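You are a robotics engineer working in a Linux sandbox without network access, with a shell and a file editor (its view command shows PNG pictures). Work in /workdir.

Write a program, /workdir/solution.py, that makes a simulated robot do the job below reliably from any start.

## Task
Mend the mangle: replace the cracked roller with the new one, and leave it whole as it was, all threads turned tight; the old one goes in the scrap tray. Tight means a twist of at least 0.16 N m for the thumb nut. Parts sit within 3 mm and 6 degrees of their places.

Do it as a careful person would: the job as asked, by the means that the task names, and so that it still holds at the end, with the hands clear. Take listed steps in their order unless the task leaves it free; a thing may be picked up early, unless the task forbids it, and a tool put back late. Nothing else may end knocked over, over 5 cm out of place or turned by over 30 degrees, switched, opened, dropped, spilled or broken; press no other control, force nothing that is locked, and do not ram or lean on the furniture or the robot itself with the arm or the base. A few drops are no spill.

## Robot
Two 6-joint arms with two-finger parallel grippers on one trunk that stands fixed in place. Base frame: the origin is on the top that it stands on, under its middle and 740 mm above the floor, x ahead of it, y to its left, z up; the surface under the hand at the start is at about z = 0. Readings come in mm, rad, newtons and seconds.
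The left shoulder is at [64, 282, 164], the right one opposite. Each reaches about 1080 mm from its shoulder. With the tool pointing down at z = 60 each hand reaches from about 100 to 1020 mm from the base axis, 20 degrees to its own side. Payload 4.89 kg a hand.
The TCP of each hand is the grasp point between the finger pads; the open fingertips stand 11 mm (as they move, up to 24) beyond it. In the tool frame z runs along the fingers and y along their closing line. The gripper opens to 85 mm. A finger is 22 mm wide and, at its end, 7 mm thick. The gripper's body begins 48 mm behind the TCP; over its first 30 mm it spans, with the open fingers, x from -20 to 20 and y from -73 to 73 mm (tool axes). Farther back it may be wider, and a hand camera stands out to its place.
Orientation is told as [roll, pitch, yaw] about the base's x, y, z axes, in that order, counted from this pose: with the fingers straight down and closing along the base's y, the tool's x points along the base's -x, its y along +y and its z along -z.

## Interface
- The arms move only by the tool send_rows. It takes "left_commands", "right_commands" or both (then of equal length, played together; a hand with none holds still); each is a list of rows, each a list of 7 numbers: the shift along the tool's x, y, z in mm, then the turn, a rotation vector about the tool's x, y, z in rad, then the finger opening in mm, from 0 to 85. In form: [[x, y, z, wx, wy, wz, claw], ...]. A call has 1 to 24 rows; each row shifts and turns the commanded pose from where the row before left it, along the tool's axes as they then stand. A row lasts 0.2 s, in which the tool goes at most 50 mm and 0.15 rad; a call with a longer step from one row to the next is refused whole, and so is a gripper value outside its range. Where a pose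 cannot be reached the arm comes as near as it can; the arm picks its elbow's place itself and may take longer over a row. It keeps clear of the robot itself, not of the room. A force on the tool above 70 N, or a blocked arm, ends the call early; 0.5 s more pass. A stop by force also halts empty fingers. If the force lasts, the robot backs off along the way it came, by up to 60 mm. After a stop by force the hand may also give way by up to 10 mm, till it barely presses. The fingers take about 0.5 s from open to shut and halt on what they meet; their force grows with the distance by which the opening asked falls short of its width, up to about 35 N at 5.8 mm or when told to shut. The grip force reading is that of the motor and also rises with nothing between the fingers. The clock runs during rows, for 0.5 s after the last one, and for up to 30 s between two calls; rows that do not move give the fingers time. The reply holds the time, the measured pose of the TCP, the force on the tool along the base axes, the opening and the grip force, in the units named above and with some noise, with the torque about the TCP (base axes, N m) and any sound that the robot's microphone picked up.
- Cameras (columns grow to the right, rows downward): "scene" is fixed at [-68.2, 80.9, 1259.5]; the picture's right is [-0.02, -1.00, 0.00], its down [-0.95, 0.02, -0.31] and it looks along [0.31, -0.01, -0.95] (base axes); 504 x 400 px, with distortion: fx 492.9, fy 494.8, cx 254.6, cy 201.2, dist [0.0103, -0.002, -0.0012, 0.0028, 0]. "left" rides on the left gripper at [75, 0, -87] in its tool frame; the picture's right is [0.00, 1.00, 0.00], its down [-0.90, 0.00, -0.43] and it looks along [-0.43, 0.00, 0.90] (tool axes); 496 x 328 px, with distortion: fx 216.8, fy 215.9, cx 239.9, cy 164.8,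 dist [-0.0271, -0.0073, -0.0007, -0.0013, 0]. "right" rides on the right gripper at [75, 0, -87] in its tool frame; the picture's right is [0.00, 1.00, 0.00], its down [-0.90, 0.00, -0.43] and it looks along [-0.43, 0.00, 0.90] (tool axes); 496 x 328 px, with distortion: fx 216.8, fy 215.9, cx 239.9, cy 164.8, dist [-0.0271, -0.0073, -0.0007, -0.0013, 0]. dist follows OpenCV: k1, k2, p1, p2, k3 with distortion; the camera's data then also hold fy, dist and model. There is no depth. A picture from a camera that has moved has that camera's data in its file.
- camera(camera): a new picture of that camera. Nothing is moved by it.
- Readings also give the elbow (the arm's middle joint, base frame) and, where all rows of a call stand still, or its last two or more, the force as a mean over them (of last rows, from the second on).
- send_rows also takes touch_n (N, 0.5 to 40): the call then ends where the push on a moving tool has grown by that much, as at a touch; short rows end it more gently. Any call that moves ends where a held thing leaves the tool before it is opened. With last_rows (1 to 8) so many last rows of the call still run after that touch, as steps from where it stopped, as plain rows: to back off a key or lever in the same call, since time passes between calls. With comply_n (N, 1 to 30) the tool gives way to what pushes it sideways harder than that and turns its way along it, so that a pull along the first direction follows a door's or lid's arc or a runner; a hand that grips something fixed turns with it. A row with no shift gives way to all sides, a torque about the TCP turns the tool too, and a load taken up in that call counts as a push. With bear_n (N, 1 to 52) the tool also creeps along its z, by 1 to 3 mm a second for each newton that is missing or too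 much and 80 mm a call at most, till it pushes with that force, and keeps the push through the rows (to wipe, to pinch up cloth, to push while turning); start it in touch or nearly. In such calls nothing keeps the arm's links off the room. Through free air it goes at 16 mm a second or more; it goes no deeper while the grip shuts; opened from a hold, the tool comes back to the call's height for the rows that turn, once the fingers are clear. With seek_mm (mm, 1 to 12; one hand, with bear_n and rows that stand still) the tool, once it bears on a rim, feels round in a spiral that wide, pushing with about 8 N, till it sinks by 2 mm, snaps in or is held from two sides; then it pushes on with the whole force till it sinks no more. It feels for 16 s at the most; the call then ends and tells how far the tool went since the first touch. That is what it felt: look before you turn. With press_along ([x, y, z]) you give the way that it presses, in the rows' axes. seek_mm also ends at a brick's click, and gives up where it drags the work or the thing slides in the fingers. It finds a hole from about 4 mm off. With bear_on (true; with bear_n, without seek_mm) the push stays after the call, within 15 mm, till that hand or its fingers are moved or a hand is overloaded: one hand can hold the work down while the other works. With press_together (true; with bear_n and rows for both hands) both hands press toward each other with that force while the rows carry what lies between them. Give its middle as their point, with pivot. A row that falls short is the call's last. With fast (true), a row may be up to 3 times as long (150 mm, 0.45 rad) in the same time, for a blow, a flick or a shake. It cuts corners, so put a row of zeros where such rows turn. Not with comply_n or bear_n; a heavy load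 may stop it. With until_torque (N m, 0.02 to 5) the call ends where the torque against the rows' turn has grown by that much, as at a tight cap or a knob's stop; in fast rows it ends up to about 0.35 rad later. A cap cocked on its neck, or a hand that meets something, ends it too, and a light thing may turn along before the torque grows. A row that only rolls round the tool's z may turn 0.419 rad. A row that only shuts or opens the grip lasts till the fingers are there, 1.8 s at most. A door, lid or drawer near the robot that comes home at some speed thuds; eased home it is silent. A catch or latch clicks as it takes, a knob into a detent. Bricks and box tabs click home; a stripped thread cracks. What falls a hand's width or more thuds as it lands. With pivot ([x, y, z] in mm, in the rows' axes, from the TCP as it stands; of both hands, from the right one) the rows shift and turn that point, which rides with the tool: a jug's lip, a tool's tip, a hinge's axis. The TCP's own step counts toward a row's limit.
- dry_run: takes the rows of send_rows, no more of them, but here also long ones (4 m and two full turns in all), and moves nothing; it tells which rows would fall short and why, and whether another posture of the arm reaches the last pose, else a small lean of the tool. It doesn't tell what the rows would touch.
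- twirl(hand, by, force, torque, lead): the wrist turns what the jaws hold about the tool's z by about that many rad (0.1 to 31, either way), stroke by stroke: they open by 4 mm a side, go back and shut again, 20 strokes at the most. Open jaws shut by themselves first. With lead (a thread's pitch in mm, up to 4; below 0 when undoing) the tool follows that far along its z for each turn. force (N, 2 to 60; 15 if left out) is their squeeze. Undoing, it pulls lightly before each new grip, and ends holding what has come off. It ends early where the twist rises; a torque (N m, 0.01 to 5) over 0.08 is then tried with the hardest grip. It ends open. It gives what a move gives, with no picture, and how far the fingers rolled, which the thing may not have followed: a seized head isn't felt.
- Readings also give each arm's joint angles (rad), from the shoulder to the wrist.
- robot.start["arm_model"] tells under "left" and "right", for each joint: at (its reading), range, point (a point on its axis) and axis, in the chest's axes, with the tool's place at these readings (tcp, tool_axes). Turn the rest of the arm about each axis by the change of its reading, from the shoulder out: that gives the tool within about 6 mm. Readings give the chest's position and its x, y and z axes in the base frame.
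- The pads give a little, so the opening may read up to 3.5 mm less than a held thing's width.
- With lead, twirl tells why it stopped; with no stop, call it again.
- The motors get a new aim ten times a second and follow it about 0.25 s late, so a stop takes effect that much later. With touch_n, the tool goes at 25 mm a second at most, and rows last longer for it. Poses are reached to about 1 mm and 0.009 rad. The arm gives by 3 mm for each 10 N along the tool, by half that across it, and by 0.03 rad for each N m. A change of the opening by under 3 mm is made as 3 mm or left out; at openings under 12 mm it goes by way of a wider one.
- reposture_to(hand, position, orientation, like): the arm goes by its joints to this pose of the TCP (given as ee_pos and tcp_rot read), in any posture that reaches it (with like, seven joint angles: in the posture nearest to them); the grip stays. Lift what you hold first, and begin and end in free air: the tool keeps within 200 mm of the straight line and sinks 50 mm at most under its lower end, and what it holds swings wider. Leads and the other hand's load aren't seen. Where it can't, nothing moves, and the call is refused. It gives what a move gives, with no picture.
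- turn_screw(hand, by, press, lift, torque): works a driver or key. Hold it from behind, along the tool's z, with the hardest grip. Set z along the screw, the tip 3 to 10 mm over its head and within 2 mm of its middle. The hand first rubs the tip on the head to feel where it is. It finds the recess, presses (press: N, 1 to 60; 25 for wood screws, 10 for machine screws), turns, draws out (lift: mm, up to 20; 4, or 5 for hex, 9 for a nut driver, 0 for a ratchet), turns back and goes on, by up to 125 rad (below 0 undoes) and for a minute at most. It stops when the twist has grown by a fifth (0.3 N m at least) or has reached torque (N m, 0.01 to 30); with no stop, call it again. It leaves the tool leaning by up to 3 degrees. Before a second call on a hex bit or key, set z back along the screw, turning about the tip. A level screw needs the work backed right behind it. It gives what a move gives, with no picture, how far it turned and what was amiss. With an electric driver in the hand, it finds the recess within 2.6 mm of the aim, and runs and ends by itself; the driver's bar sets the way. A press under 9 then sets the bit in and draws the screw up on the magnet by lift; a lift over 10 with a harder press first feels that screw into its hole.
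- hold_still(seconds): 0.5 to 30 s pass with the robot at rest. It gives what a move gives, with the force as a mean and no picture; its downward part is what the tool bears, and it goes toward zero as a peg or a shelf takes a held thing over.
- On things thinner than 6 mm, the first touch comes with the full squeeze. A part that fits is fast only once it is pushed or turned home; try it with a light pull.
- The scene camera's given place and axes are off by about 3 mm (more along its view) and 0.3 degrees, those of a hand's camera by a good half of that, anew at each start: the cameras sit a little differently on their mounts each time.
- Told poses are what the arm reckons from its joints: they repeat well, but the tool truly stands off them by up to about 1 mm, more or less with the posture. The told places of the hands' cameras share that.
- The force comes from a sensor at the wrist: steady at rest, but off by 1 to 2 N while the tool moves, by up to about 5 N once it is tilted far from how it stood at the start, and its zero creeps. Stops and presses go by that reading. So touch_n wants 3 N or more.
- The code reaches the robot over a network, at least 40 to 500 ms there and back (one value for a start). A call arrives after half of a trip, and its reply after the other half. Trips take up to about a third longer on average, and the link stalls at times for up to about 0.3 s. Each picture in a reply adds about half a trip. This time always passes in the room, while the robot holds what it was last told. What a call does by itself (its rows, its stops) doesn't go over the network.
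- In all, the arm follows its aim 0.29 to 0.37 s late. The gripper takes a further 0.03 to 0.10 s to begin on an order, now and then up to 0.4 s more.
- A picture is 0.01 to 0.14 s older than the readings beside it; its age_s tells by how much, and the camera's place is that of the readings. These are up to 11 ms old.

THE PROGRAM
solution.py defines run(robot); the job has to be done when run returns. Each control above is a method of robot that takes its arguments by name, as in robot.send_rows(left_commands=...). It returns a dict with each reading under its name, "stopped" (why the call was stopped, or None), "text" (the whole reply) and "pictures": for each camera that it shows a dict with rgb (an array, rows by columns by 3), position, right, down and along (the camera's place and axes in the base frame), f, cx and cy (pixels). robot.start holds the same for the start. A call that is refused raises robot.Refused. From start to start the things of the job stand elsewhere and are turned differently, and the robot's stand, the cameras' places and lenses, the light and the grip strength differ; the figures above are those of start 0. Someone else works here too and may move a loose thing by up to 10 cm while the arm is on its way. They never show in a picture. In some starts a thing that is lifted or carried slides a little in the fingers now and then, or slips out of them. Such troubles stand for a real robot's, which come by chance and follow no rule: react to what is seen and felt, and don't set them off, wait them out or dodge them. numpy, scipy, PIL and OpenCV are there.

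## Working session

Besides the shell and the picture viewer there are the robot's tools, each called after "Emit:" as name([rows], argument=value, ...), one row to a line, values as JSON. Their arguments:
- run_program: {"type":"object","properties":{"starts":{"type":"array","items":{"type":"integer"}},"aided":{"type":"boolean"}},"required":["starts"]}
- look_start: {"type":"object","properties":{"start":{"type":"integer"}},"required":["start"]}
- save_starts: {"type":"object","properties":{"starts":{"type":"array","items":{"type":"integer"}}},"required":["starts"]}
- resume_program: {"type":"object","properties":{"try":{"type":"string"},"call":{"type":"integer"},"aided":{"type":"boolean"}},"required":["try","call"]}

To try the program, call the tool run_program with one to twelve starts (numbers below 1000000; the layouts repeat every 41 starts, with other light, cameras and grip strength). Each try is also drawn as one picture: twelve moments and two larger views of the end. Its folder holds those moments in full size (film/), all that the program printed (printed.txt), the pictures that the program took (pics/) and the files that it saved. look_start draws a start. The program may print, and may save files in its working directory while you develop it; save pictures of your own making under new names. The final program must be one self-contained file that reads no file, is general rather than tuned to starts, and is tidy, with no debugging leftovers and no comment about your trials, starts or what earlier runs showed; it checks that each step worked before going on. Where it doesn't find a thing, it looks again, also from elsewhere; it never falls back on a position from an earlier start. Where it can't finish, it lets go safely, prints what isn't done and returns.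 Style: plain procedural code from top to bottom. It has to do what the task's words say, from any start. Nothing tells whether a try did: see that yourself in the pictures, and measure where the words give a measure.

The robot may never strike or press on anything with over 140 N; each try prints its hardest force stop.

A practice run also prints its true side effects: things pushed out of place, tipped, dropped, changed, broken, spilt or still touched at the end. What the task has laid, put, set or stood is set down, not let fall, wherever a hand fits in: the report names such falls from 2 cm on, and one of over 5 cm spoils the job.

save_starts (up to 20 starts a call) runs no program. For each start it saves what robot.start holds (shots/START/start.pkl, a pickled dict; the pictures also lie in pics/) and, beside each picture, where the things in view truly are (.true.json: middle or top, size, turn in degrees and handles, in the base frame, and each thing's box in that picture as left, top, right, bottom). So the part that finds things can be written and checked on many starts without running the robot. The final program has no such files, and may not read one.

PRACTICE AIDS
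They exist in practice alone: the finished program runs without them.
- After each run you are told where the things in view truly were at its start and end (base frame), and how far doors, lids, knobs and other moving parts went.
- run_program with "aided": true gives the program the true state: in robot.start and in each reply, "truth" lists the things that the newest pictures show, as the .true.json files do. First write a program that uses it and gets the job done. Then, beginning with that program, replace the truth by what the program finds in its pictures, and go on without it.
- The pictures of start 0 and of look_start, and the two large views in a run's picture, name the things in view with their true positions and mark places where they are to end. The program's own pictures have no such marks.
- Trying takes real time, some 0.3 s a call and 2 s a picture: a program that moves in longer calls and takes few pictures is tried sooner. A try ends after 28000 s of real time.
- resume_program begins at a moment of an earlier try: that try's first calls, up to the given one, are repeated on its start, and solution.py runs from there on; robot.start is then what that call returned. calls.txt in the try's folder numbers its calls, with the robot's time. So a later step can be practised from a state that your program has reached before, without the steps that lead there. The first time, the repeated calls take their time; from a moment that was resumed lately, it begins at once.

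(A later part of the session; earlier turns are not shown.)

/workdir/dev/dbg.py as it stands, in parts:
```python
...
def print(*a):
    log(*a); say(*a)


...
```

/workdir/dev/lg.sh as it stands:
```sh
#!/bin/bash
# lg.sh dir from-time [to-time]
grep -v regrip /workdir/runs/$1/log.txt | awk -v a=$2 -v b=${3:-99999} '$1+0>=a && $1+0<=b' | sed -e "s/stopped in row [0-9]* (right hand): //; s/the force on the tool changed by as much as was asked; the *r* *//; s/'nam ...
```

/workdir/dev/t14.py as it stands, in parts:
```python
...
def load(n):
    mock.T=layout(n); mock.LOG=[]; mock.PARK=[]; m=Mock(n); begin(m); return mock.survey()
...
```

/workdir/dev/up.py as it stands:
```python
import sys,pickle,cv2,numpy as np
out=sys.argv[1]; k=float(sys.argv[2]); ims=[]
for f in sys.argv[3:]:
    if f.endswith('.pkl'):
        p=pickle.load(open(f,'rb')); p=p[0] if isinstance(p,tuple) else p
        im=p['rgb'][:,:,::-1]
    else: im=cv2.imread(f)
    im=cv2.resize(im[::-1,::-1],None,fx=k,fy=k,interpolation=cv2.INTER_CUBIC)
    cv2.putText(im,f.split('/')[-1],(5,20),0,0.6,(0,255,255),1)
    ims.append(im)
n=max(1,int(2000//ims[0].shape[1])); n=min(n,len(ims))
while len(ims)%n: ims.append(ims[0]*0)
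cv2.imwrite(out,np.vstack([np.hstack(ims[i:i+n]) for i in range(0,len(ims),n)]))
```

```bash
cd /workdir/dev; python3 up.py v.png 1.3 ../runs/020_start6/p026_* ../runs/020_start25/p021_* ../runs/020_start10/p020_* ../runs/020_start0/p020_* ../runs/020_start8/p017_* ../runs/020_start15/p027_*; python3 - <<'E'
import pickle,glob
for f in ['020_start6/p026','020_start25/p021','020_start10/p020','020_start0/p020','020_start8/p017','020_start15/p027']:
    p,t,r=pickle.load(open(glob.glob(f'/workdir/runs/{f}*')[0],'rb')); h=glob.glob(f'/workdir/runs/{f}*')[0].split('_')[-1][:-4]; print(f,h,r[h+'_ee_pos'],r[h+'_tcp_rot'])
E
W=200 ./lg.sh 020_start6 774 | grep -v "STOP {'touch" | tail -22
```

```text
020_start6/p026 right [204.4, 89.1, 319.1] [-0.004, 0.0, 0.002]
020_start25/p021 right [178.5, -52.9, 318.9] [0.002, 0.005, 3.136]
020_start10/p020 right [69.9, -165.1, 320.1] [0.0, 0.007, -2.358]
020_start0/p020 right [183.4, 171.6, 319.3] [-0.005, 0.007, 0.789]
020_start8/p017 right [103.9, -87.8, 319.7] [0.0, -0.002, -0.775]
020_start15/p027 right [242.4, 111.4, 319.4] [0.002, -0.002, -2.358]
774 trace p33 new roller [344.3 88.7 283.2] -> [401.5 -10.3 115.7] yaw 12.7 z [-0.9 -0.2 0.4] | err [334.5 27.7 94.7] tyaw -94.0 tilt 142 perch axis [0.42, 0.09, 0.9] 13.3s
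774 plan new roller seat NONE 0.0s
774 plan new roller table right [418.9 -4.8 171. ] [ 6.9 44.7 -172.8] jaw 58 off [-51.7 -0. 26.9] way [[0, 0, 45]] 1.4s
789 take p34 False [401.5 -10.3 115.7] yaw 12.7 z [-0.9 -0.2 0.4] | err [334.5 27.7 94.7] tyaw -94.0 tilt 142 r [386.7, -3.6, 202.5] [0.122, 0.778, -3.018] F[0.4, -1, -0.5] op 58.5 
795 sight p35 x1 new roller [401.5 -10.3 10. ] -> None {'new roller', 'centre': [67, -38, 21], 'yaw': -94, 'tilt': 142, 'foot_top_z': [-9, 50]} 0.2s
953 route right [ 230.4 -640.7 400.3] [ 245. -132.7 200. ] [array([ 230.4, -640.7, 400.3]), array([ 367.7, -386.7, 300.1]), array([ 245. , -132.7, 200. ])] 0.4s
964 sight p48 x1 new roller [ 245. -132.7 10. ] -> None {'new roller', 'centre': [67, -38, 21], 'yaw': -94, 'tilt': 142, 'foot_top_z': [-9, 50]} 0.2s
968 sight p49 x1 new roller [ 214.9 -136.7 10. ] -> None {'new roller', 'centre': [67, -38, 21], 'yaw': -94, 'tilt': 142, 'foot_top_z': [-9, 50]} 0.2s
973 sight p50 x1 new roller [ 270.6 -130.5 10. ] -> None {'new roller', 'centre': [67, -38, 21], 'yaw': -94, 'tilt': 142, 'foot_top_z': [-9, 50]} 0.2s
978 sight p51 x1 new roller [ 159.8 -162.3 10. ] -> [ 67.8 -36.7 18.6] yaw -94.3 z [0. 0. 1.] | err [ 0.8 1.3 -2.4] tyaw -94.0 tilt 142 0.3s
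984 sight p52 x1 new roller [ 67.8 -36.7 18.6] -> None {'new roller', 'centre': [67, -38, 21], 'yaw': -94, 'tilt': 142, 'foot_top_z': [-9, 50]} 0.2s
1036 sight p55 x1 new roller [286.7 126.6 10. ] -> None {'new roller', 'centre': [67, -38, 21], 'yaw': -94, 'tilt': 142, 'foot_top_z': [-9, 50]} 0.2s
1041 sight p56 x1 new roller [270.9 133. 10. ] -> None {'new roller', 'centre': [67, -38, 21], 'yaw': -94, 'tilt': 142, 'foot_top_z': [-9, 50]} 0.2s
1046 sight p57 x1 new roller [193.6 152.7 10. ] -> None {'new roller', 'centre': [67, -38, 21], 'yaw': -94, 'tilt': 142, 'foot_top_z': [-9, 50]} 0.2s
1158 sight p65 x1 new roller [ 50.1 -177.9 10. ] -> None {'new roller', 'centre': [67, -38, 21], 'yaw': -94, 'tilt': 142, 'foot_top_z': [-9, 50]} 0.2s
1158 route right [ 49.6 -179. 199.6] [ 600. -320. 400.] None 1.0s
1158 route right [ 49.6 -179. 199.6] [ 320. -260. 480.] None 0.8s
1158 route right [ 49.6 -179. 199.6] [ 320. -260. 480.] None 0.8s
1158 route right [ 49.6 -179. 199.6] [ 320. -260. 480.] None 0.7s
1158 Stopped: right hand cannot get clear. Not done: new roller (seat), right block (seat), left block (seat), yoke (seat), right nut (seat), right nut (tightened), left nut (seat), left nut (tightene
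```

View /workdir/dev/v.png

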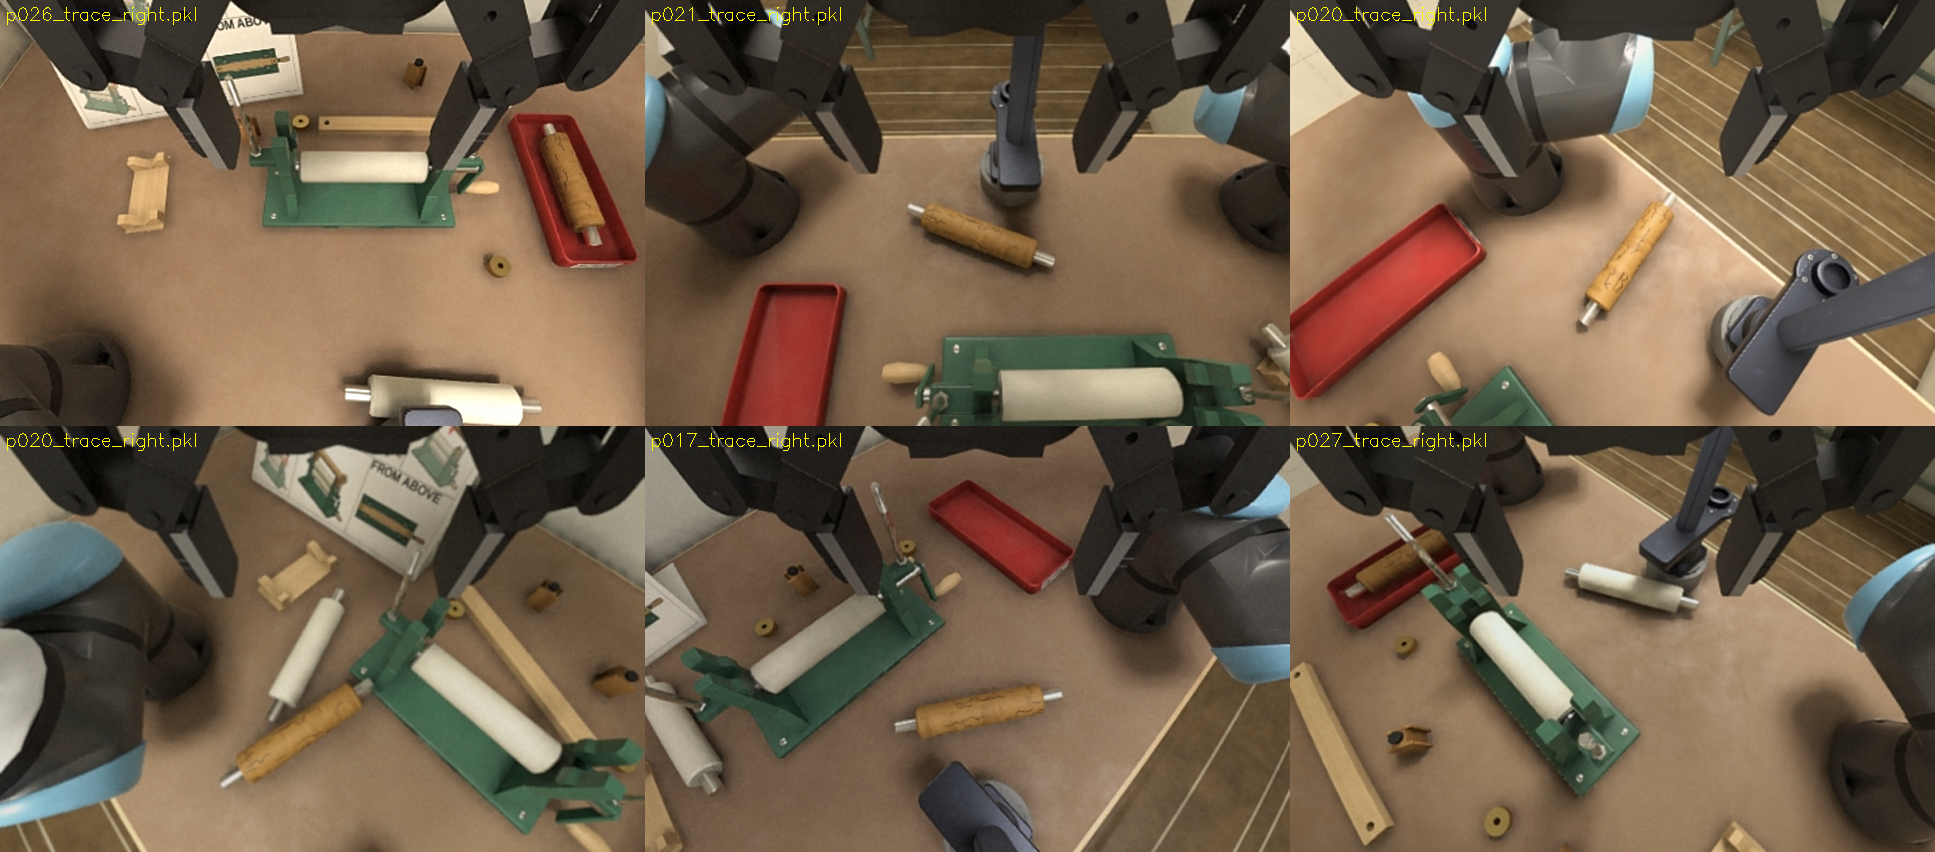

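```bash
cd /workdir/dev && cat build.sh && wc -l *.py && cat core.py vis.py
```

```text
#!/bin/bash
cd /workdir/dev
if [ "$1" = final ]; then cat core.py vis.py mod.py find.py plan.py look.py job.py > ../solution.py
else cat core.py vis.py mod.py find.py plan.py look.py job.py dbg.py $1 > ../solution.py; fi
python3 -c "import ast;ast.parse(open('/workdir/solution.py').read())" && wc -l ../solution.py
   262 core.py
    54 cstat.py
    95 dbg.py
   256 e1.py
    31 e2.py
    47 e3.py
     4 e4.py
     7 ed.py
   167 find.py
     7 g1.py
    13 g2.py
    22 geo.py
   305 job.py
    44 lib0.py
    69 lib1.py
   242 look.py
    21 mc.py
    86 mock.py
    40 mod.py
    10 mont.py
   279 plan.py
    39 sab.py
   170 skel.py
    14 summ.py
    13 t1.py
    15 t10.py
    23 t11.py
    28 t12.py
    26 t13.py
    20 t14.py
     8 t15.py
    19 t16.py
    13 t17.py
    19 t18.py
     8 t19.py
    16 t2.py
    26 t20.py
    11 t21.py
    13 t22.py
    40 t23.py
    38 t3.py
    10 t4.py
    20 t5.py
    44 t6.py
    11 t7.py
    18 t8.py
    45 t9.py
    10 t_arm.py
    15 t_fing.py
    39 tl.py
    13 up.py
   180 vis.py
  3025 total
"""Mends the mangle: takes off the nuts, the yoke and the blocks, swaps the roller and builds it up again."""
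import itertools

import cv2
import numpy as np
from scipy.spatial.distance import cdist
from scipy.spatial.transform import Rotation

PI = np.pi
ORIGIN = np.zeros(3)
X, Y, Z = np.eye(3)
HANDS = ('right', 'left')

# The mangle's frame: u across it, v along its rollers, z up from the table. Heights are those of the parts' middles.
ROD_V, BLOCK_V = 137.0, 100.0
ROLLER_Z, BLOCK_Z, YOKE_Z, NUT_Z, LOOSE_NUT_Z = 130.0, 166.0, 201.0, 217.0, 225.0
PLATE_TOP, TRAY_FLOOR, CRADLE_LIFT = 12.0, 4.0, 15.0
THREAD_PITCH = 1.25
TIGHT_TWIST, FINAL_TWIST = 0.16, 0.42

ROLL_LIMIT = 2.97
NEAREST_X = 50.0

world = {}


class Stuck(Exception):
    """A step of the job could not be finished."""


class Dropped(Exception):
    """The thing in the hand has slipped out."""


# ---------------------------------------------------------------- geometry

def spin(vector):
    return Rotation.from_rotvec(vector).as_matrix()


def wrap(angle):
    return (angle + PI) % (2 * PI) - PI


def heading(yaw):
    return np.array([np.cos(yaw), np.sin(yaw), 0.0])


def bearing(vector):
    return np.arctan2(vector[1], vector[0])


def apart(a, b):
    """Distance between two points as seen from above."""
    return np.linalg.norm(a[:2] - b[:2])


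def tool_axes(yaw, pitch=0.0, roll=0.0):
    """Tool axes for fingers down and the camera looking along yaw."""
    return Rotation.from_euler('xyz', [roll, pitch, yaw]).as_matrix() @ np.diag([-1.0, 1.0, -1.0])


def on_mangle(u, v, z):
    return world['origin'] + spin(Z * world['yaw']) @ np.array([u, v, z], float)


def box(centre, R, size):
    return np.asarray(centre, float), R, np.asarray(size, float) / 2


def corners(solid):
    centre, R, half = solid
    return centre + (half * np.array(list(np.ndindex(2, 2, 2))) * 2 - half) @ R.T


def stack(boxes):
    return [np.array(column) for column in zip(*boxes)]


def placed(spheres, p, R):
    """Spheres (x, y, z, radius) taken from their own axes to a pose."""
    return np.c_[p + spheres[:, :3] @ R.T, spheres[:, 3]]


def gap(spheres, stacked):
    """Least distance between any of the spheres and any of the stacked boxes."""
    centres, axes, halves = stacked
    over = np.abs((spheres[:, :3] - centres[:, None]) @ axes) - halves[:, None]
    return (np.linalg.norm(np.maximum(over, 0), axis=2) + np.minimum(over.max(axis=2), 0) - spheres[:, 3]).min()


def spacing(first, second):
    """Least distance between two sets of spheres."""
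    return (cdist(first[:, :3], second[:, :3]) - first[:, 3:] - second[:, 3]).min()


def lowest(spheres):
    return (spheres[:, 2] - spheres[:, 3]).min()


# ---------------------------------------------------------------- the robot's shape

def other(hand):
    return HANDS[1 - HANDS.index(hand)]


def ready_pose(hand):
    """High over the table, looking down."""
    return np.array([320.0, 260.0 if hand == 'left' else -260.0, 480.0]), tool_axes(0)


def standby_pose(hand):
    """Raised upright, out of the other arm's way."""
    side = 1 if hand == 'left' else -1
    return np.array([350.0, side * 98.0, 1000.0]), tool_axes(-side * PI / 6, -PI / 2 + 0.1)


def tip_reach(opening):
    """How far the fingertips stand beyond the TCP."""
    return np.sqrt(57.15 ** 2 - (opening / 2 - 4.9) ** 2) - 32.8


def arm_posture(hand, p, R):
    """Swing, wrist roll and link spheres (ten a link, from the shoulder out) for a pose; None if out of reach."""
    side = 1.0 if hand == 'right' else -1.0
    shoulder = world['shoulder'][hand]
    wrist = p - 242 * R[:, 2]
    if apart(wrist, shoulder) < 170:
        return None
    swing = bearing(wrist - shoulder) - side * np.arcsin(134 / apart(wrist, shoulder))
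    out, inward = heading(swing), side * heading(swing + PI / 2)
    last = side * np.cross(R[:, 2], inward)
    last /= np.linalg.norm(last)
    fore = wrist - 100 * last - 127 * inward
    far, high = (fore - shoulder) @ out, fore[2] - shoulder[2]
    span = np.hypot(far, high)
    if not 162 < span < 812:
        return None
    lift = np.arctan2(high, far) + np.arccos((425 ** 2 + span ** 2 - 392 ** 2) / (850 * span))
    elbow = shoulder + 425 * (np.cos(lift) * out + np.sin(lift) * Z)
    roll = np.arctan2(np.cross(R[:, 0], last) @ R[:, 2], -R[:, 0] @ last)
    starts = [shoulder, shoulder + 138 * inward, elbow, elbow, fore - 15 * inward, wrist - 100 * last, wrist]
    ends = [shoulder + 150 * inward, elbow + 138 * inward, elbow + 150 * inward, fore, fore + 127 * inward, wrist,
            p - 115 * R[:, 2]]
    centres = np.linspace(starts, ends, 10, axis=1).reshape(-1, 3)
    return swing, roll, np.c_[centres, np.repeat([66, 50, 64, 48, 46, 46, 43], 10)]


def hand_spheres(p, R, opening):
    half, tip = opening / 2, tip_reach(opening)
    finger = [(half + 3.5, tip - 4, 4, 7), (half + 5, tip - 13, 6, 5), (half + 7, tip - 25, 8, 3),
              (half + 13, tip - 42, 13, 6), (half / 2 + 34, tip - 60, 16, 4), (48, -75, 20, 0)]
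    fingers = [(sx * x, sy * y, z, r) for y, z, r, x in finger for sx in (-1, 1) for sy in (-1, 1)]
    return placed(np.array(fingers + [(0, 0, -84, 38), (45, 0, -118, 22), (82, 0, -102, 28)]), p, R)


def clearance(hand, p, R, jaw, stacked, carried=None):
    """The least room round the arm, the hand and the spheres that it carries; far below zero if out of reach."""
    posture = arm_posture(hand, p, R)
    if posture is None or abs(posture[1]) > ROLL_LIMIT or p[0] < NEAREST_X:
        return -100.0
    arm, tool = posture[2], hand_spheres(p, R, jaw)
    if lowest(tool) < 0.5:
        return -50.0
    if carried is not None:
        tool = np.vstack([tool, placed(carried, p, R)])
    body = np.vstack([arm[:20], world['feet']])
    return min(gap(tool, stacked), gap(arm, stacked) - 6, lowest(arm) - 10,
               spacing(np.vstack([arm[40:], tool]), body) - 22,
               spacing(np.vstack([arm, tool]), world['resting'][other(hand)]) - 15)


# ---------------------------------------------------------------- moving

def reading(hand, name):
    return world['reply'][hand + '_' + name]


def measured(hand):
    roll, pitch, yaw = reading(hand, 'tcp_rot')
    return np.array(reading(hand, 'ee_pos'), float), tool_axes(yaw, pitch, roll)


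def force(hand):
    return np.array(world['reply'].get(hand + '_mean force', reading(hand, 'wrist_force')), float)


def wrist_roll(hand):
    """The last joint, counted as a turn about the tool's z."""
    return reading(hand, 'joint angles')[6] * (1 if hand == 'right' else -1)


def still_rows(jaw, count=2):
    return [[0, 0, 0, 0, 0, 0, jaw]] * count


def roll_rows(angle, jaw, advance=0.0):
    count = int(abs(angle) / 0.415) + 1
    return [[0, 0, advance / count, 0, 0, angle / count, jaw]] * count


def send(hand, rows, **options):
    """Play rows and keep track of the commanded pose. Returns whether they ran to their end."""
    for first in range(0, len(rows), 24):
        part = [[float(value) for value in row] for row in rows[first:first + 24]]
        world['reply'] = world['robot'].send_rows(**{hand + '_commands': part}, **options)
        world['jaw'][hand] = part[-1][6]
        p, R = world['aim'][hand]
        for row in part:
            p, R = p + R @ row[:3], R @ spin(row[3:6])
        at, axes = measured(hand)
        astray = np.linalg.norm(at - p) > 12 or Rotation.from_matrix(axes.T @ R).magnitude() > 0.15
        ended = bool(world['reply']['stopped']) or astray
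        world['aim'][hand] = (at, axes) if ended or 'bear_n' in options else (p, R)
        if world['load'] and reading(hand, 'opening') < 8:
            raise Dropped
        if ended:
            return False
    return True


def touched():
    """Whether the last call was ended by a touch."""
    return bool(world['reply']['stopped'])


def set_jaw(hand, jaw):
    send(hand, still_rows(jaw))


def path(hand, start, goal, step):
    """Poses along a straight line, turning the way that the last joint's range allows."""
    (p0, R0), (p1, R1) = start, goal
    first, last = arm_posture(hand, p0, R0), arm_posture(hand, p1, R1)
    turn = wrap(bearing(R1[:, 1]) - bearing(R0[:, 1]))
    if first and last:
        allowed = (last[0] - first[0]) - (last[1] - first[1])
        turn += 2 * PI * np.round((allowed - turn) / (2 * PI))
    lean = Rotation.from_matrix((spin(Z * turn) @ R0).T @ R1).as_rotvec()
    count = int(max(np.linalg.norm(p1 - p0) / step, (abs(turn) + np.linalg.norm(lean)) / 0.148)) + 1
    return [(p0 + t * (p1 - p0), spin(Z * turn * t) @ R0 @ spin(lean * t)) for t in np.linspace(0, 1, count + 1)]


def move(hand, p, R=None, jaw=None, step=45.0, pause=0, **options):
    start = world['aim'][hand]
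    jaw = world['jaw'][hand] if jaw is None else jaw
    poses = path(hand, start, (p, start[1] if R is None else R), step)
    rows = [[*(Ra.T @ (pb - pa)), *Rotation.from_matrix(Ra.T @ Rb).as_rotvec(), jaw]
            for (pa, Ra), (pb, Rb) in zip(poses, poses[1:])]
    return send(hand, rows + still_rows(jaw, pause), **options)


def move_exactly(hand, p, R=None, jaw=None, step=25.0, within=0.5):
    """In free air: go to the pose, and take out what the measured pose is still off."""
    R = world['aim'][hand][1] if R is None else R
    for _ in range(3):
        if not move(hand, p, R, jaw, step, pause=2):
            return False
        at, axes = world['aim'][hand] = measured(hand)
        if np.linalg.norm(at - p) < within and Rotation.from_matrix(axes.T @ R).magnitude() < within / 80:
            break
    return np.linalg.norm(at - p) < 3


# ---------------------------------------------------------------- pictures

# Colours relative to the table's: log(R/G), log(G/B), log(brightness).
COLOURS = {
    'table': [(0.01, 0.02, -0.25), (0, -0.01, 0), (-0.03, -0.06, 0.25), (0.01, 0.03, -0.7)],
    'wood': [(0, 0.13, 0), (-0.02, 0.09, 0.35), (-0.04, 0.05, 0.5), (-0.1, 0.04, 0.6)],
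    'brass': [(0, 0.32, 0), (-0.04, 0.24, 0.45), (-0.12, 0.14, 0.8), (0.04, 0.48, -0.3)],
    'orange': [(0.12, 0.28, -0.3), (0.08, 0.18, -0.1), (0.16, 0.38, -0.7), (0.09, 0.17, -0.8)],
    'cream': [(-0.16, -0.12, 0.55), (-0.14, -0.09, 0.1)],
    'glare': [(-0.22, -0.22, 0.85), (-0.22, -0.05, 0.9)],
    'grey': [(-0.17, -0.15, -0.6), (-0.35, -0.45, -0.4), (-0.45, -0.35, 0.2)],
    'black': [(-0.17, -0.15, -1.2), (-0.08, -0.05, -1.4)],
    'green': [(-0.5, 0, -0.55), (-0.38, -0.1, 0.15), (-0.3, 0.05, -0.7)],
    'red': [(0.25, -0.2, -0.1), (0.5, -0.17, -0.5), (0.75, -0.1, -1.2)],
}


def colour_shares(rgb):
    """For each colour class, how far every pixel belongs to it."""
    red, green, blue = np.moveaxis(np.log(cv2.GaussianBlur(rgb, (0, 0), 0.8) + 6), -1, 0)
    tint = np.dstack([red - green, green - blue, green])
    brown = tint[(np.abs(tint[..., 0] - 0.25) < 0.16) & (np.abs(tint[..., 1] - 0.27) < 0.17) & (green > 3.9)]
    table = np.median(brown, axis=0) if len(brown) > 500 else np.array([0.22, 0.27, 4.75])
    for _ in range(4):
        close = brown[np.linalg.norm(brown[:, :2] - table[:2], axis=1) < 0.05]
        table = np.median(close, axis=0) if len(close) > 200 else table
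    scale = np.array([1.3, 1.0, 0.18], np.float32)
    tint = (tint - table.astype(np.float32)) * scale
    apart = np.stack([np.min([np.linalg.norm(tint - scale * np.float32(shade), axis=2) for shade in shades], axis=0)
                      for shades in COLOURS.values()])
    weight = np.exp((apart.min(axis=0) - apart) / 0.015)
    return dict(zip(COLOURS, weight / weight.sum(axis=0)))


def project(view, points):
    local = (points - view['position']) @ view['axes']
    return local[..., :2] / np.maximum(local[..., 2:], 1.0) * view['focal'] + view['centre']


def sample(image, pixels):
    """The image at these pixels; zero outside it."""
    flat = np.clip(pixels, -9, 2000).reshape(-1, 2).astype(np.float32)
    flat = np.pad(flat, ((0, -len(flat) % 1024), (0, 0))).reshape(-1, 1024, 2)
    values = cv2.remap(image, flat, None, cv2.INTER_LINEAR).reshape(-1, *image.shape[2:])
    return values[:pixels.size // 2].reshape(pixels.shape[:-1] + image.shape[2:])


def fill_hull(image, view, points, value):
    if ((points - view['position']) @ view['axes'][:, 2]).min() > 5:
        hull = cv2.convexHull(np.clip(project(view, points), -4000, 4000).round().astype(np.int32))
        cv2.fillConvexPoly(image, hull, value)


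def make_view(picture, hand, tool, opening):
    """A picture without distortion, with its camera's pose and a mask of what the fingers leave free."""
    matrix = np.array([[picture['f'], 0, picture['cx']], [0, picture['fy'], picture['cy']], [0, 0, 1]])
    rgb = cv2.undistort(picture['rgb'].astype(np.float32), matrix, np.array(picture['dist'], float))
    (p, R), (position, axes) = tool, world['mount'][hand]
    view = {'rgb': rgb, 'position': p + R @ position, 'axes': R @ axes,
            'focal': np.diag(matrix)[:2], 'centre': matrix[:2, 2] - 0.5}
    mixed = rgb @ np.float32([[0.33, 1.2, 0], [0.34, -1.2, 1.2], [0.33, 0, -1.2]])
    view['mixed'] = cv2.GaussianBlur(mixed, (0, 0), 0.6)
    free = cv2.erode((rgb.max(axis=2) > 0).astype(np.float32), np.ones((7, 7)), borderValue=0)
    half, tip = opening / 2, tip_reach(opening)
    finger = [(12, half + 0.5, tip + 1), (12, half + 8, tip + 1), (12, half + 17, tip - 14), (12, half + 0.5, tip - 38)]
    links = [(20, half, tip - 39), (17, half + 31, tip - 42), (20, 10, -62), (17, half / 2 + 52, -68), (20, 12, -85)]
    for piece in (finger, links, [(13, 0, -47), (13, 38, -47), (38, 0, -70), (38, 38, -70)]):
        for side in (-1, 1):
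            corners = np.array([(sign * x, side * y, z) for x, y, z in piece for sign in (-1, 1)])
            fill_hull(free, view, p + corners @ R.T, 0)
    view['free'] = free
    return view


# ---------------------------------------------------------------- fitting outlines

def line(start, end, spacing=3.0):
    start, end = np.array(start, float), np.array(end, float)
    length = np.linalg.norm(end - start)
    count = int(min(length / spacing, 45)) + 1
    steps = (np.arange(count)[:, None] + 0.5) / count
    return np.hstack([start + steps * (end - start), np.tile((end - start) / length, (count, 1))])


def ring(centre, axis, radius):
    first, second = np.roll(axis, 1), np.roll(axis, 2)
    angles = np.linspace(0, 2 * PI, int(12 + 2 * radius), endpoint=False)[:, None]
    return np.hstack([centre + radius * (np.cos(angles) * first + np.sin(angles) * second),
                      np.cos(angles) * second - np.sin(angles) * first])


def shape(bricks=(), drums=(), marks=()):
    """A model made of bricks (centre, size), drums (centre, axis, radius, length) and further edges."""
    edges, solids = list(marks), []
    for centre, size in bricks:
        centre, half = np.array(centre, float), np.array(size) / 2
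        for axis in np.eye(3):
            for first, second in ((1, 1), (1, -1), (-1, 1), (-1, -1)):
                middle = centre + half * (first * np.roll(axis, 1) + second * np.roll(axis, 2))
                edges.append(line(middle - half * axis, middle + half * axis))
        normals = np.vstack([np.eye(3), -np.eye(3)])
        solids.append((normals, normals @ centre + np.tile(half, 2) - 0.3))
    for centre, axis, radius, length in drums:
        edges += [ring(centre + end * axis * length / 2, axis, radius) for end in (-1, 1)]
        normals = np.vstack([axis, -axis, ring(0, axis, 1.0)[:, :3]])
        reach = np.r_[[length / 2 - 0.3] * 2, np.full(len(normals) - 2, 0.965 * radius)]
        solids.append((normals, normals @ centre + reach))
    boxes = list(bricks) + [(centre, np.where(axis, length, 2 * radius)) for centre, axis, radius, length in drums]
    return {'edges': np.vstack(edges), 'solids': solids, 'drums': drums, 'boxes': boxes}


def seen_edges(model, eye):
    """The model's edge points, with their directions, that can be seen from eye (in its own axes)."""
    edges = [model['edges']]
    for centre, axis, radius, length in model['drums']:
        toward = eye - centre - axis * ((eye - centre) @ axis)
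        near = radius / max(np.linalg.norm(toward), 1e-6)
        if near < 0.9:
            for side in (-1, 1):
                limb = centre + near * (near * toward + side * np.sqrt(1 - near ** 2) * np.cross(axis, toward))
                edges.append(line(limb - axis * length / 2, limb + axis * length / 2))
    edges = np.vstack(edges)
    for normals, offsets in model['solids']:
        rate = (eye - edges[:, :3]) @ normals.T
        cross = (offsets - edges[:, :3] @ normals.T) / np.where(np.abs(rate) < 1e-9, 1e-9, rate)
        enter, leave = np.where(rate < 0, cross, 0).max(axis=1), np.where(rate >= 0, cross, 1).min(axis=1)
        edges = edges[np.maximum(enter, 0) >= leave]
    return edges


def match_edges(view, model, pose, reach):
    """For each seen edge point: the Jacobian, the way to the nearest step in the picture, and how clear that is."""
    p, R = pose
    edges = seen_edges(model, (view['position'] - p) @ R)
    pixels = project(view, p + edges[:, :3] @ R.T)
    keep = sample(view['free'], pixels) > 0.9
    edges, pixels = edges[keep], pixels[keep]
    if len(edges) == 0:
        return np.zeros((0, 6)), np.zeros(0), np.zeros(0)
    points = edges[:, :3]
    moved = [project(view, p + (points + 0.01 * step) @ R.T) - pixels
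             for step in [edges[:, 3:], X, Y, Z, *(np.cross(axis, points) / 100 for axis in np.eye(3))]]
    along = moved[0] / np.maximum(np.linalg.norm(moved[0], axis=1, keepdims=True), 1e-9)
    across = along[:, ::-1] * [-1, 1]
    jacobian = np.stack([(step * across).sum(axis=1) for step in moved[1:]], axis=1) * np.repeat([100, 10000], 3)
    ways = np.arange(-reach - 1, reach + 1.01, 0.5)
    grid = pixels[:, None] + ways[:, None] * across[:, None]
    profile = sum(sample(view['mixed'], grid + shift * along[:, None]) for shift in (-1.2, 0, 1.2)) / 3
    slope = np.linalg.norm(profile[:, 2:] - profile[:, :-2], axis=2)
    clear = slope / (0.06 * profile[:, 1:-1, 0] + 4)
    clear = clear ** 2 / (1 + clear ** 2) * (sample(view['free'], grid[:, 1:-1]) > 0.9)
    peaks = (slope[:, 1:-1] >= slope[:, :-2]) & (slope[:, 1:-1] > slope[:, 2:])
    merit = peaks * clear[:, 1:-1] * np.exp(-0.5 * (ways[2:-2] / (0.7 * reach)) ** 2)
    rows, best = np.arange(len(points)), merit.argmax(axis=1)
    before, top, after = (slope[rows, best + step] for step in range(3))
    way = ways[2:-2][best] + 0.25 * np.clip((after - before) / np.maximum(2 * top - before - after, 1e-6), -1, 1)
    return jacobian, way, clear[rows, best + 1] * peaks[rows, best]


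def fit_pose(views, model, pose, slack, reaches=(5, 5, 4, 3, 2, 2, 2)):
    """Pull a model's outline onto the pictures' edges. slack is the doubt in mm and rad, in the model's axes.

    Returns the pose and the share of the outline that found an edge."""
    p, R = pose
    total, stiffness, share = np.zeros(6), np.diag(1 / np.maximum(slack, 1e-5) ** 2), 0.0
    for reach in reaches:
        jacobian, way, clear = (np.concatenate(column) for column in
                                zip(*[match_edges(view, model, (p, R), reach) for view in views]))
        if len(way) < 20:
            return pose, 0.0
        step = np.zeros(6)
        for tolerance in reach * np.array([1.0, 0.5, 0.3, 0.25]):
            weight = clear ** 2 / (1 + ((way - jacobian @ step) / tolerance) ** 2) ** 2 * min(1, 150 / len(way))
            step = np.linalg.solve(jacobian.T @ (weight[:, None] * jacobian) + stiffness,
                                   jacobian.T @ (weight * way) - stiffness @ total)
        p, R, total = p + R @ step[:3], R @ spin(step[3:]), total + step
        share = np.mean(clear * np.exp(-0.5 * ((way - jacobian @ step) / 0.7) ** 2))
    return (p, R), share
```

```bash
cd /workdir/dev && cat mod.py find.py
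```

```text
# ---------------------------------------------------------------- the things

# The robot's own mast and its foot, and the place of a camera on its hand.
MAST = [((-15, 0, 60), np.eye(3), (230, 120, 120)), ((-108, 0, 560), spin(-0.18 * Y), (60, 60, 920))]
CAMERA_MOUNT = np.array([75.0, 0.0, -87.0]), Rotation.from_euler('xyz', [-25.49, 0, 90], degrees=True).as_matrix()

# Straight pieces of the open gripper's outline, as its own camera sees them (tool axes, one side).
GRIPPER_OUTLINE = [((10.99, 47.98, 7.92), (11.08, 43.3, 7.49)), ((6.68, 42.0, 9.6), (-6.53, 41.84, 9.02)),
                   ((-9.26, 41.97, 5.54), (-9.48, 42.05, -22.33)), ((11.69, 12.89, -49.16), (11.36, 7.51, -48.98)),
                   ((11.35, 5.84, -49.48), (11.37, 1.0, -50.8)), ((7.59, 55.67, -2.13), (7.69, 55.65, -19.66)),
                   ((11.84, 43.65, 3.94), (11.93, 43.6, -23.62))]

# Each part in its own axes, from its middle: x is the way that lies along the rollers, z is up.
NUT = shape(drums=[(2 * Z, Z, 14.8, 12), (-6 * Z, Z, 8.5, 4)], marks=[ring(end * 8 * Z, Z, 3.9) for end in (-1, 1)])
NUT_DISC = shape(drums=NUT['drums'][:1])
BLOCK = shape(bricks=[((-10.4, 0, -3), (2.8, 31.5, 48)), ((10.4, 0, -3), (2.8, 31.5, 48)), ((0, 0, -3), (18, 18, 48))],
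              drums=[(24.3 * Z, Z, 7.5, 6.6)])
YOKE = shape(bricks=[(ORIGIN, (304, 32, 16))],
             marks=[ring(side * ROD_V * X + end * 8 * Z, Z, 4.75) for side in (-1, 1) for end in (-1, 1)])
ROLLER = shape(drums=[(ORIGIN, X, 21, 168), (ORIGIN, X, 8.4, 229)])
TRAY = shape(bricks=[(side * 138 * X, (4, 115, 30)) for side in (-1, 1)]
             + [(side * 55.5 * Y, (280, 4, 30)) for side in (-1, 1)])
CRADLE = shape(bricks=[(-9 * Z, (140, 60, 8)), (-60 * X, (20, 60, 26)), (60 * X, (20, 60, 26))])


def calibrate(hand, picture):
    """Correct the camera's place on the hand by the outline of the open fingers in its picture."""
    position, axes = world['mount'][hand]
    view = make_view(picture, hand, (ORIGIN, np.eye(3)), 85)
    view['free'][:-3] = 1
    model = shape(marks=[line(np.multiply(a, (1, side, 1)) - position, np.multiply(b, (1, side, 1)) - position, 1.5)
                         for a, b in GRIPPER_OUTLINE for side in (-1, 1)])
    starts = [ORIGIN] + [sign * 2.5 * axes[:, i] for sign in (-1, 1) for i in range(3)]
    slack = np.array([2, 2, 2, 0.0015, 0.0015, 0.0015])
    (p, R), share = max((fit_pose([view], model, (position + start, np.eye(3)), slack, (8, 6, 4, 3, 2, 2))
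                         for start in starts), key=lambda result: result[1])
    if share > 0.6:
        world['mount'][hand] = R.T @ (position - p) + position, R.T @ axes


# ---------------------------------------------------------------- searching pictures

UPRIGHT, ON_END, ON_SIDE, UPSIDE_DOWN = np.eye(3), spin(Y * PI / 2), spin(X * PI / 2), spin(X * PI)

# size: the box that holds it, coloured: the part of that box that shows its colours; rests: the ways it may lie;
# turns: how many headings are tried; share: how much of its outline must be seen to believe it;
# grip: the TCP's height over its middle; free: the lift that takes it clear of its seat.
KINDS = {
    'nut': dict(model=NUT, size=(29, 29, 16), colours=('brass', 'orange', 'glare'), turns=12, share=0.42,
                rests=(UPRIGHT, UPSIDE_DOWN, ON_SIDE), grip=18.5, free=22, bias=(0.6, 0, -0.5)),
    'block': dict(model=BLOCK, size=(24, 32, 54), colours=('orange', 'brass', 'black'), turns=24, share=0.36,
                  rests=(UPRIGHT, UPSIDE_DOWN, ON_END, ON_SIDE), grip=24.5, free=35, bias=(1.0, 0, 0.3)),
    'yoke': dict(model=YOKE, size=(304, 32, 16), colours=('wood', 'brass', 'glare'), turns=45, share=0.5,
                 rests=(UPRIGHT, ON_SIDE), grip=17.5, free=46, bias=(0, 0, 1.8)),
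    'old roller': dict(model=ROLLER, size=(229, 42, 42), coloured=(168, 42, 42), colours=('orange', 'brass'),
                       turns=21, share=0.35, rests=(UPRIGHT,), grip=8, free=55, bias=ORIGIN),
    'new roller': dict(model=ROLLER, size=(226, 42, 42), colours=('cream', 'glare'),
                       turns=21, share=0.4, rests=(UPRIGHT,), grip=8, free=55, bias=ORIGIN),
    'tray': dict(model=TRAY, size=(280, 115, 30), colours=('red',), turns=15, rests=(UPRIGHT,)),
    'cradle': dict(model=CRADLE, size=(140, 60, 26), colours=('wood', 'glare'), turns=15, rests=(UPRIGHT,)),
    'plate': dict(size=(282, 110, 12), colours=('green',), turns=15, rests=(UPRIGHT,)),
}


def shares(view, *colours):
    if 'shares' not in view:
        view['shares'] = colour_shares(view['rgb'])
    return view['free'] * sum(view['shares'][colour] for colour in colours)


def cast(view, pixels, height):
    """Where the rays through these pixels come down to a height."""
    rays = np.c_[(pixels - view['centre']) / view['focal'], np.ones(len(pixels))] @ view['axes'].T
    return (view['position'] + rays * (height - view['position'][2]) / np.minimum(rays[:, 2:], -1e-3))[:, :2]


def table_bounds(views):
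    """The lowest and the highest x and y at which the views show the table's top."""
    masks = [cv2.morphologyEx(np.uint8(shares(view, 'table') > 0.5), cv2.MORPH_OPEN, np.ones((9, 9))) for view in views]
    points = np.vstack([cast(view, np.argwhere(mask)[:, ::-1], 0) for view, mask in zip(views, masks)])
    if len(points) < 1000:
        raise Stuck('the table is not to be seen')
    return np.percentile(points, [0.03, 99.97], axis=0)


def colour_layers(view, colours, hidden):
    """Where the colours show, and where they could show: over the table and beside the hidden boxes."""
    free = view['free'].copy()
    low, high = world['table']
    ground = cast(view, np.argwhere(free >= 0)[:, ::-1], 0).reshape(*free.shape, 2)
    free[((ground < (NEAREST_X - 30, low[1])) | (ground > high - (8, 0))).any(axis=2)] = 0
    for solid in hidden:
        fill_hull(free, view, corners(solid), 0)
    return np.dstack([free * shares(view, *colours), free])


def colour_score(layered, size, rest, places):
    """How well a box at each of these places (x, y, z, slope, yaw) is filled, and not overrun, by the colour."""
    half = np.array(size) / 2
    inner = half - np.minimum(0.3 * half, 5)
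    inside = np.stack(np.meshgrid(*[np.linspace(-h, h, int(np.clip(h / 8 + 2, 2, 8))) for h in inner]), -1)
    inside = inside.reshape(-1, 3) @ rest.T
    a, b, c = np.abs(rest) @ half
    top = np.array([point for t in np.linspace(-0.7, 0.7, 5) for sign in (-1, 1)
                    for point in ((t * a, sign * (b + 5), c), (sign * (a + 5), t * b, c))])
    points = np.vstack([inside, top, top * (1, 1, -1)])
    points = places[:, None, :3] + points @ Rotation.from_euler('yz', places[:, 3:]).inv().as_matrix()
    score = 0
    for view, layers in layered:
        values = sample(layers, project(view, points))
        filled, seen = values[:, :len(inside)].mean(axis=1).T
        overrun = values[:, len(inside):, 0].reshape(len(places), 2, -1).min(axis=1).mean(axis=1)
        score += (2 * filled / (1 + seen) - 0.8 * overrun) / len(layered)
    return score


def best_places(layered, size, rest, places, step):
    """The best few of these places, each refined in ever smaller steps, as scores with poses."""
    if len(places) == 0:
        return []
    scores = np.concatenate([colour_score(layered, size, rest, part)
                             for part in np.array_split(places, len(places) // 5000 + 1)])
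    steps = np.array(list(itertools.product(*[np.unique(np.arange(-2, 3) * width) for width in step])))
    peaks, found = [], []
    for _ in range(4):
        if scores.max() < 0.2:
            break
        place = places[scores.argmax()]
        scores[np.linalg.norm(places[:, :3] - place[:3], axis=1) < min((np.abs(rest) @ size)[:2].max() / 2, 45)] = 0
        for shrink in (1.0, 0.7, 0.4, 0.2):
            tries = place + steps * shrink
            merit = colour_score(layered, size, rest, tries)
            place = tries[merit > merit.max() - 0.005].mean(axis=0)
        if not any(np.linalg.norm((place - peak)[:3]) < 3 and abs(np.sin(place[4] - peak[4])) < 0.15 for peak in peaks):
            peaks.append(place)
            found.append((merit.max(), (place[:3], spin(Z * place[4]) @ spin(Y * place[3]) @ rest)))
    return found


def search(view, thing, hidden=(), near=None, radius=150.0, floor=0.0):
    """Rough poses of a thing that rests at the height floor, best first, each with its score."""
    layers = colour_layers(view, thing['colours'], hidden)
    pixels = np.argwhere(layers[..., 0] > 0.5)[:, ::-1]
    size, found = thing.get('coloured', thing['size']), []
    for rest in thing['rests']:
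        half = np.abs(rest) @ size / 2
        pitch, height, turn = half[:2].min() / 3, floor + half[2], 2 * PI / thing['turns']
        seeds = cast(view, pixels, height)
        if near is not None:
            seeds = seeds[np.linalg.norm(seeds - near[:2], axis=1) < radius]
        seeds = np.unique((seeds / pitch).round(), axis=0) * pitch
        places = np.array([(x, y, height, 0, turn * i)
                           for x, y in seeds[::len(seeds) // 1200 + 1] for i in range(thing['turns'])])
        found += best_places([(view, layers)], size, rest, places, (pitch, pitch, 0, 0, turn / 2))
    return sorted(found, key=lambda entry: -entry[0])


def in_the_open(point, thing, stacked):
    """Whether the thing's middle could be at this point without its being inside something else."""
    return gap(np.array([[*point, min(thing['size']) / 2]]), stacked) > -12


def search_leaning(views, thing, near):
    """Rough poses of a long thing that may lie at any height and slope, from views of several sides."""
    layered = [(view, colour_layers(view, thing['colours'], ())) for view in views]
    grid = np.mgrid[-220:221:12, -220:221:12, 10:260:12].reshape(3, -1).T + near * (1, 1, 0)
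    votes = np.mean([sample(layers, project(view, grid))[:, 0] for view, layers in layered], axis=0)
    stacked = stack(known_boxes(thing['name']))
    seeds = [point for point in grid[votes > 0.45] if in_the_open(point, thing, stacked)]
    places = np.array([(*seed, slope, yaw) for seed in seeds[::len(seeds) // 700 + 1]
                       for slope in np.arange(0.1, 1.2, 0.2) for yaw in np.arange(0, 2 * PI, PI / 12.5)])
    return best_places(layered, thing.get('coloured', thing['size']), UPRIGHT, places, (5, 5, 6, 0.06, 0.06))


def fit_thing(views, thing, pose, sideways, upward, yaw, reaches=(6, 5, 4, 3, 2, 2)):
    """Fit a resting thing's outline; the doubts are given along the base's axes."""
    share_out = np.abs(pose[1].T)
    slack = np.r_[share_out @ (sideways, sideways, upward), share_out @ (0, 0, yaw)]
    (p, R), share = fit_pose(views, thing['model'], pose, slack, reaches)
    return (p, spin(Z * Rotation.from_matrix(R @ pose[1].T).as_rotvec()[2]) @ pose[1]), share


def leaflet_boxes(views):
    """Boxes for the leaflet, a tent of card, from the long line in which its front meets the table."""
    points = []
    for view in views:
        card = np.uint8(colour_layers(view, ('cream', 'glare'), ())[..., 0] > 0.5)
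        card = cv2.morphologyEx(card, cv2.MORPH_OPEN, np.ones((5, 5)))
        beside = cv2.dilate(np.uint8(shares(view, 'table') > 0.5), np.ones((3, 3)))
        points.append(cast(view, np.argwhere(card & beside)[:, ::-1], 0))
    points = np.vstack(points + [np.zeros((1, 2))])
    best = points[:0]
    for yaw in np.arange(-0.7, 0.7, 0.012):
        depth = points @ heading(yaw)[:2]
        for level in np.unique((depth / 4).round()) * 4:
            inliers = points[np.abs(depth - level) < 4]
            if len(inliers) > len(best):
                best, R, front = inliers, spin(Z * yaw), level
    across = np.sort(best @ R[:2, 1])
    across = max(np.split(across, np.flatnonzero(np.diff(across) > 120) + 1), key=len)
    if np.ptp(across) < 250:
        return []
    foot, width = R @ (front, (across[0] + across[-1]) / 2, 0), 420 + abs(420 - np.ptp(across))
    return [box(foot + R @ (70, 0, 131), R @ spin(Y * 0.46), (8, width, 296)),
            box(foot + R @ (162, 0, 133), R, (64, width, 266)), box(foot + R @ (115, 0, 40), R, (150, width, 80))]
```

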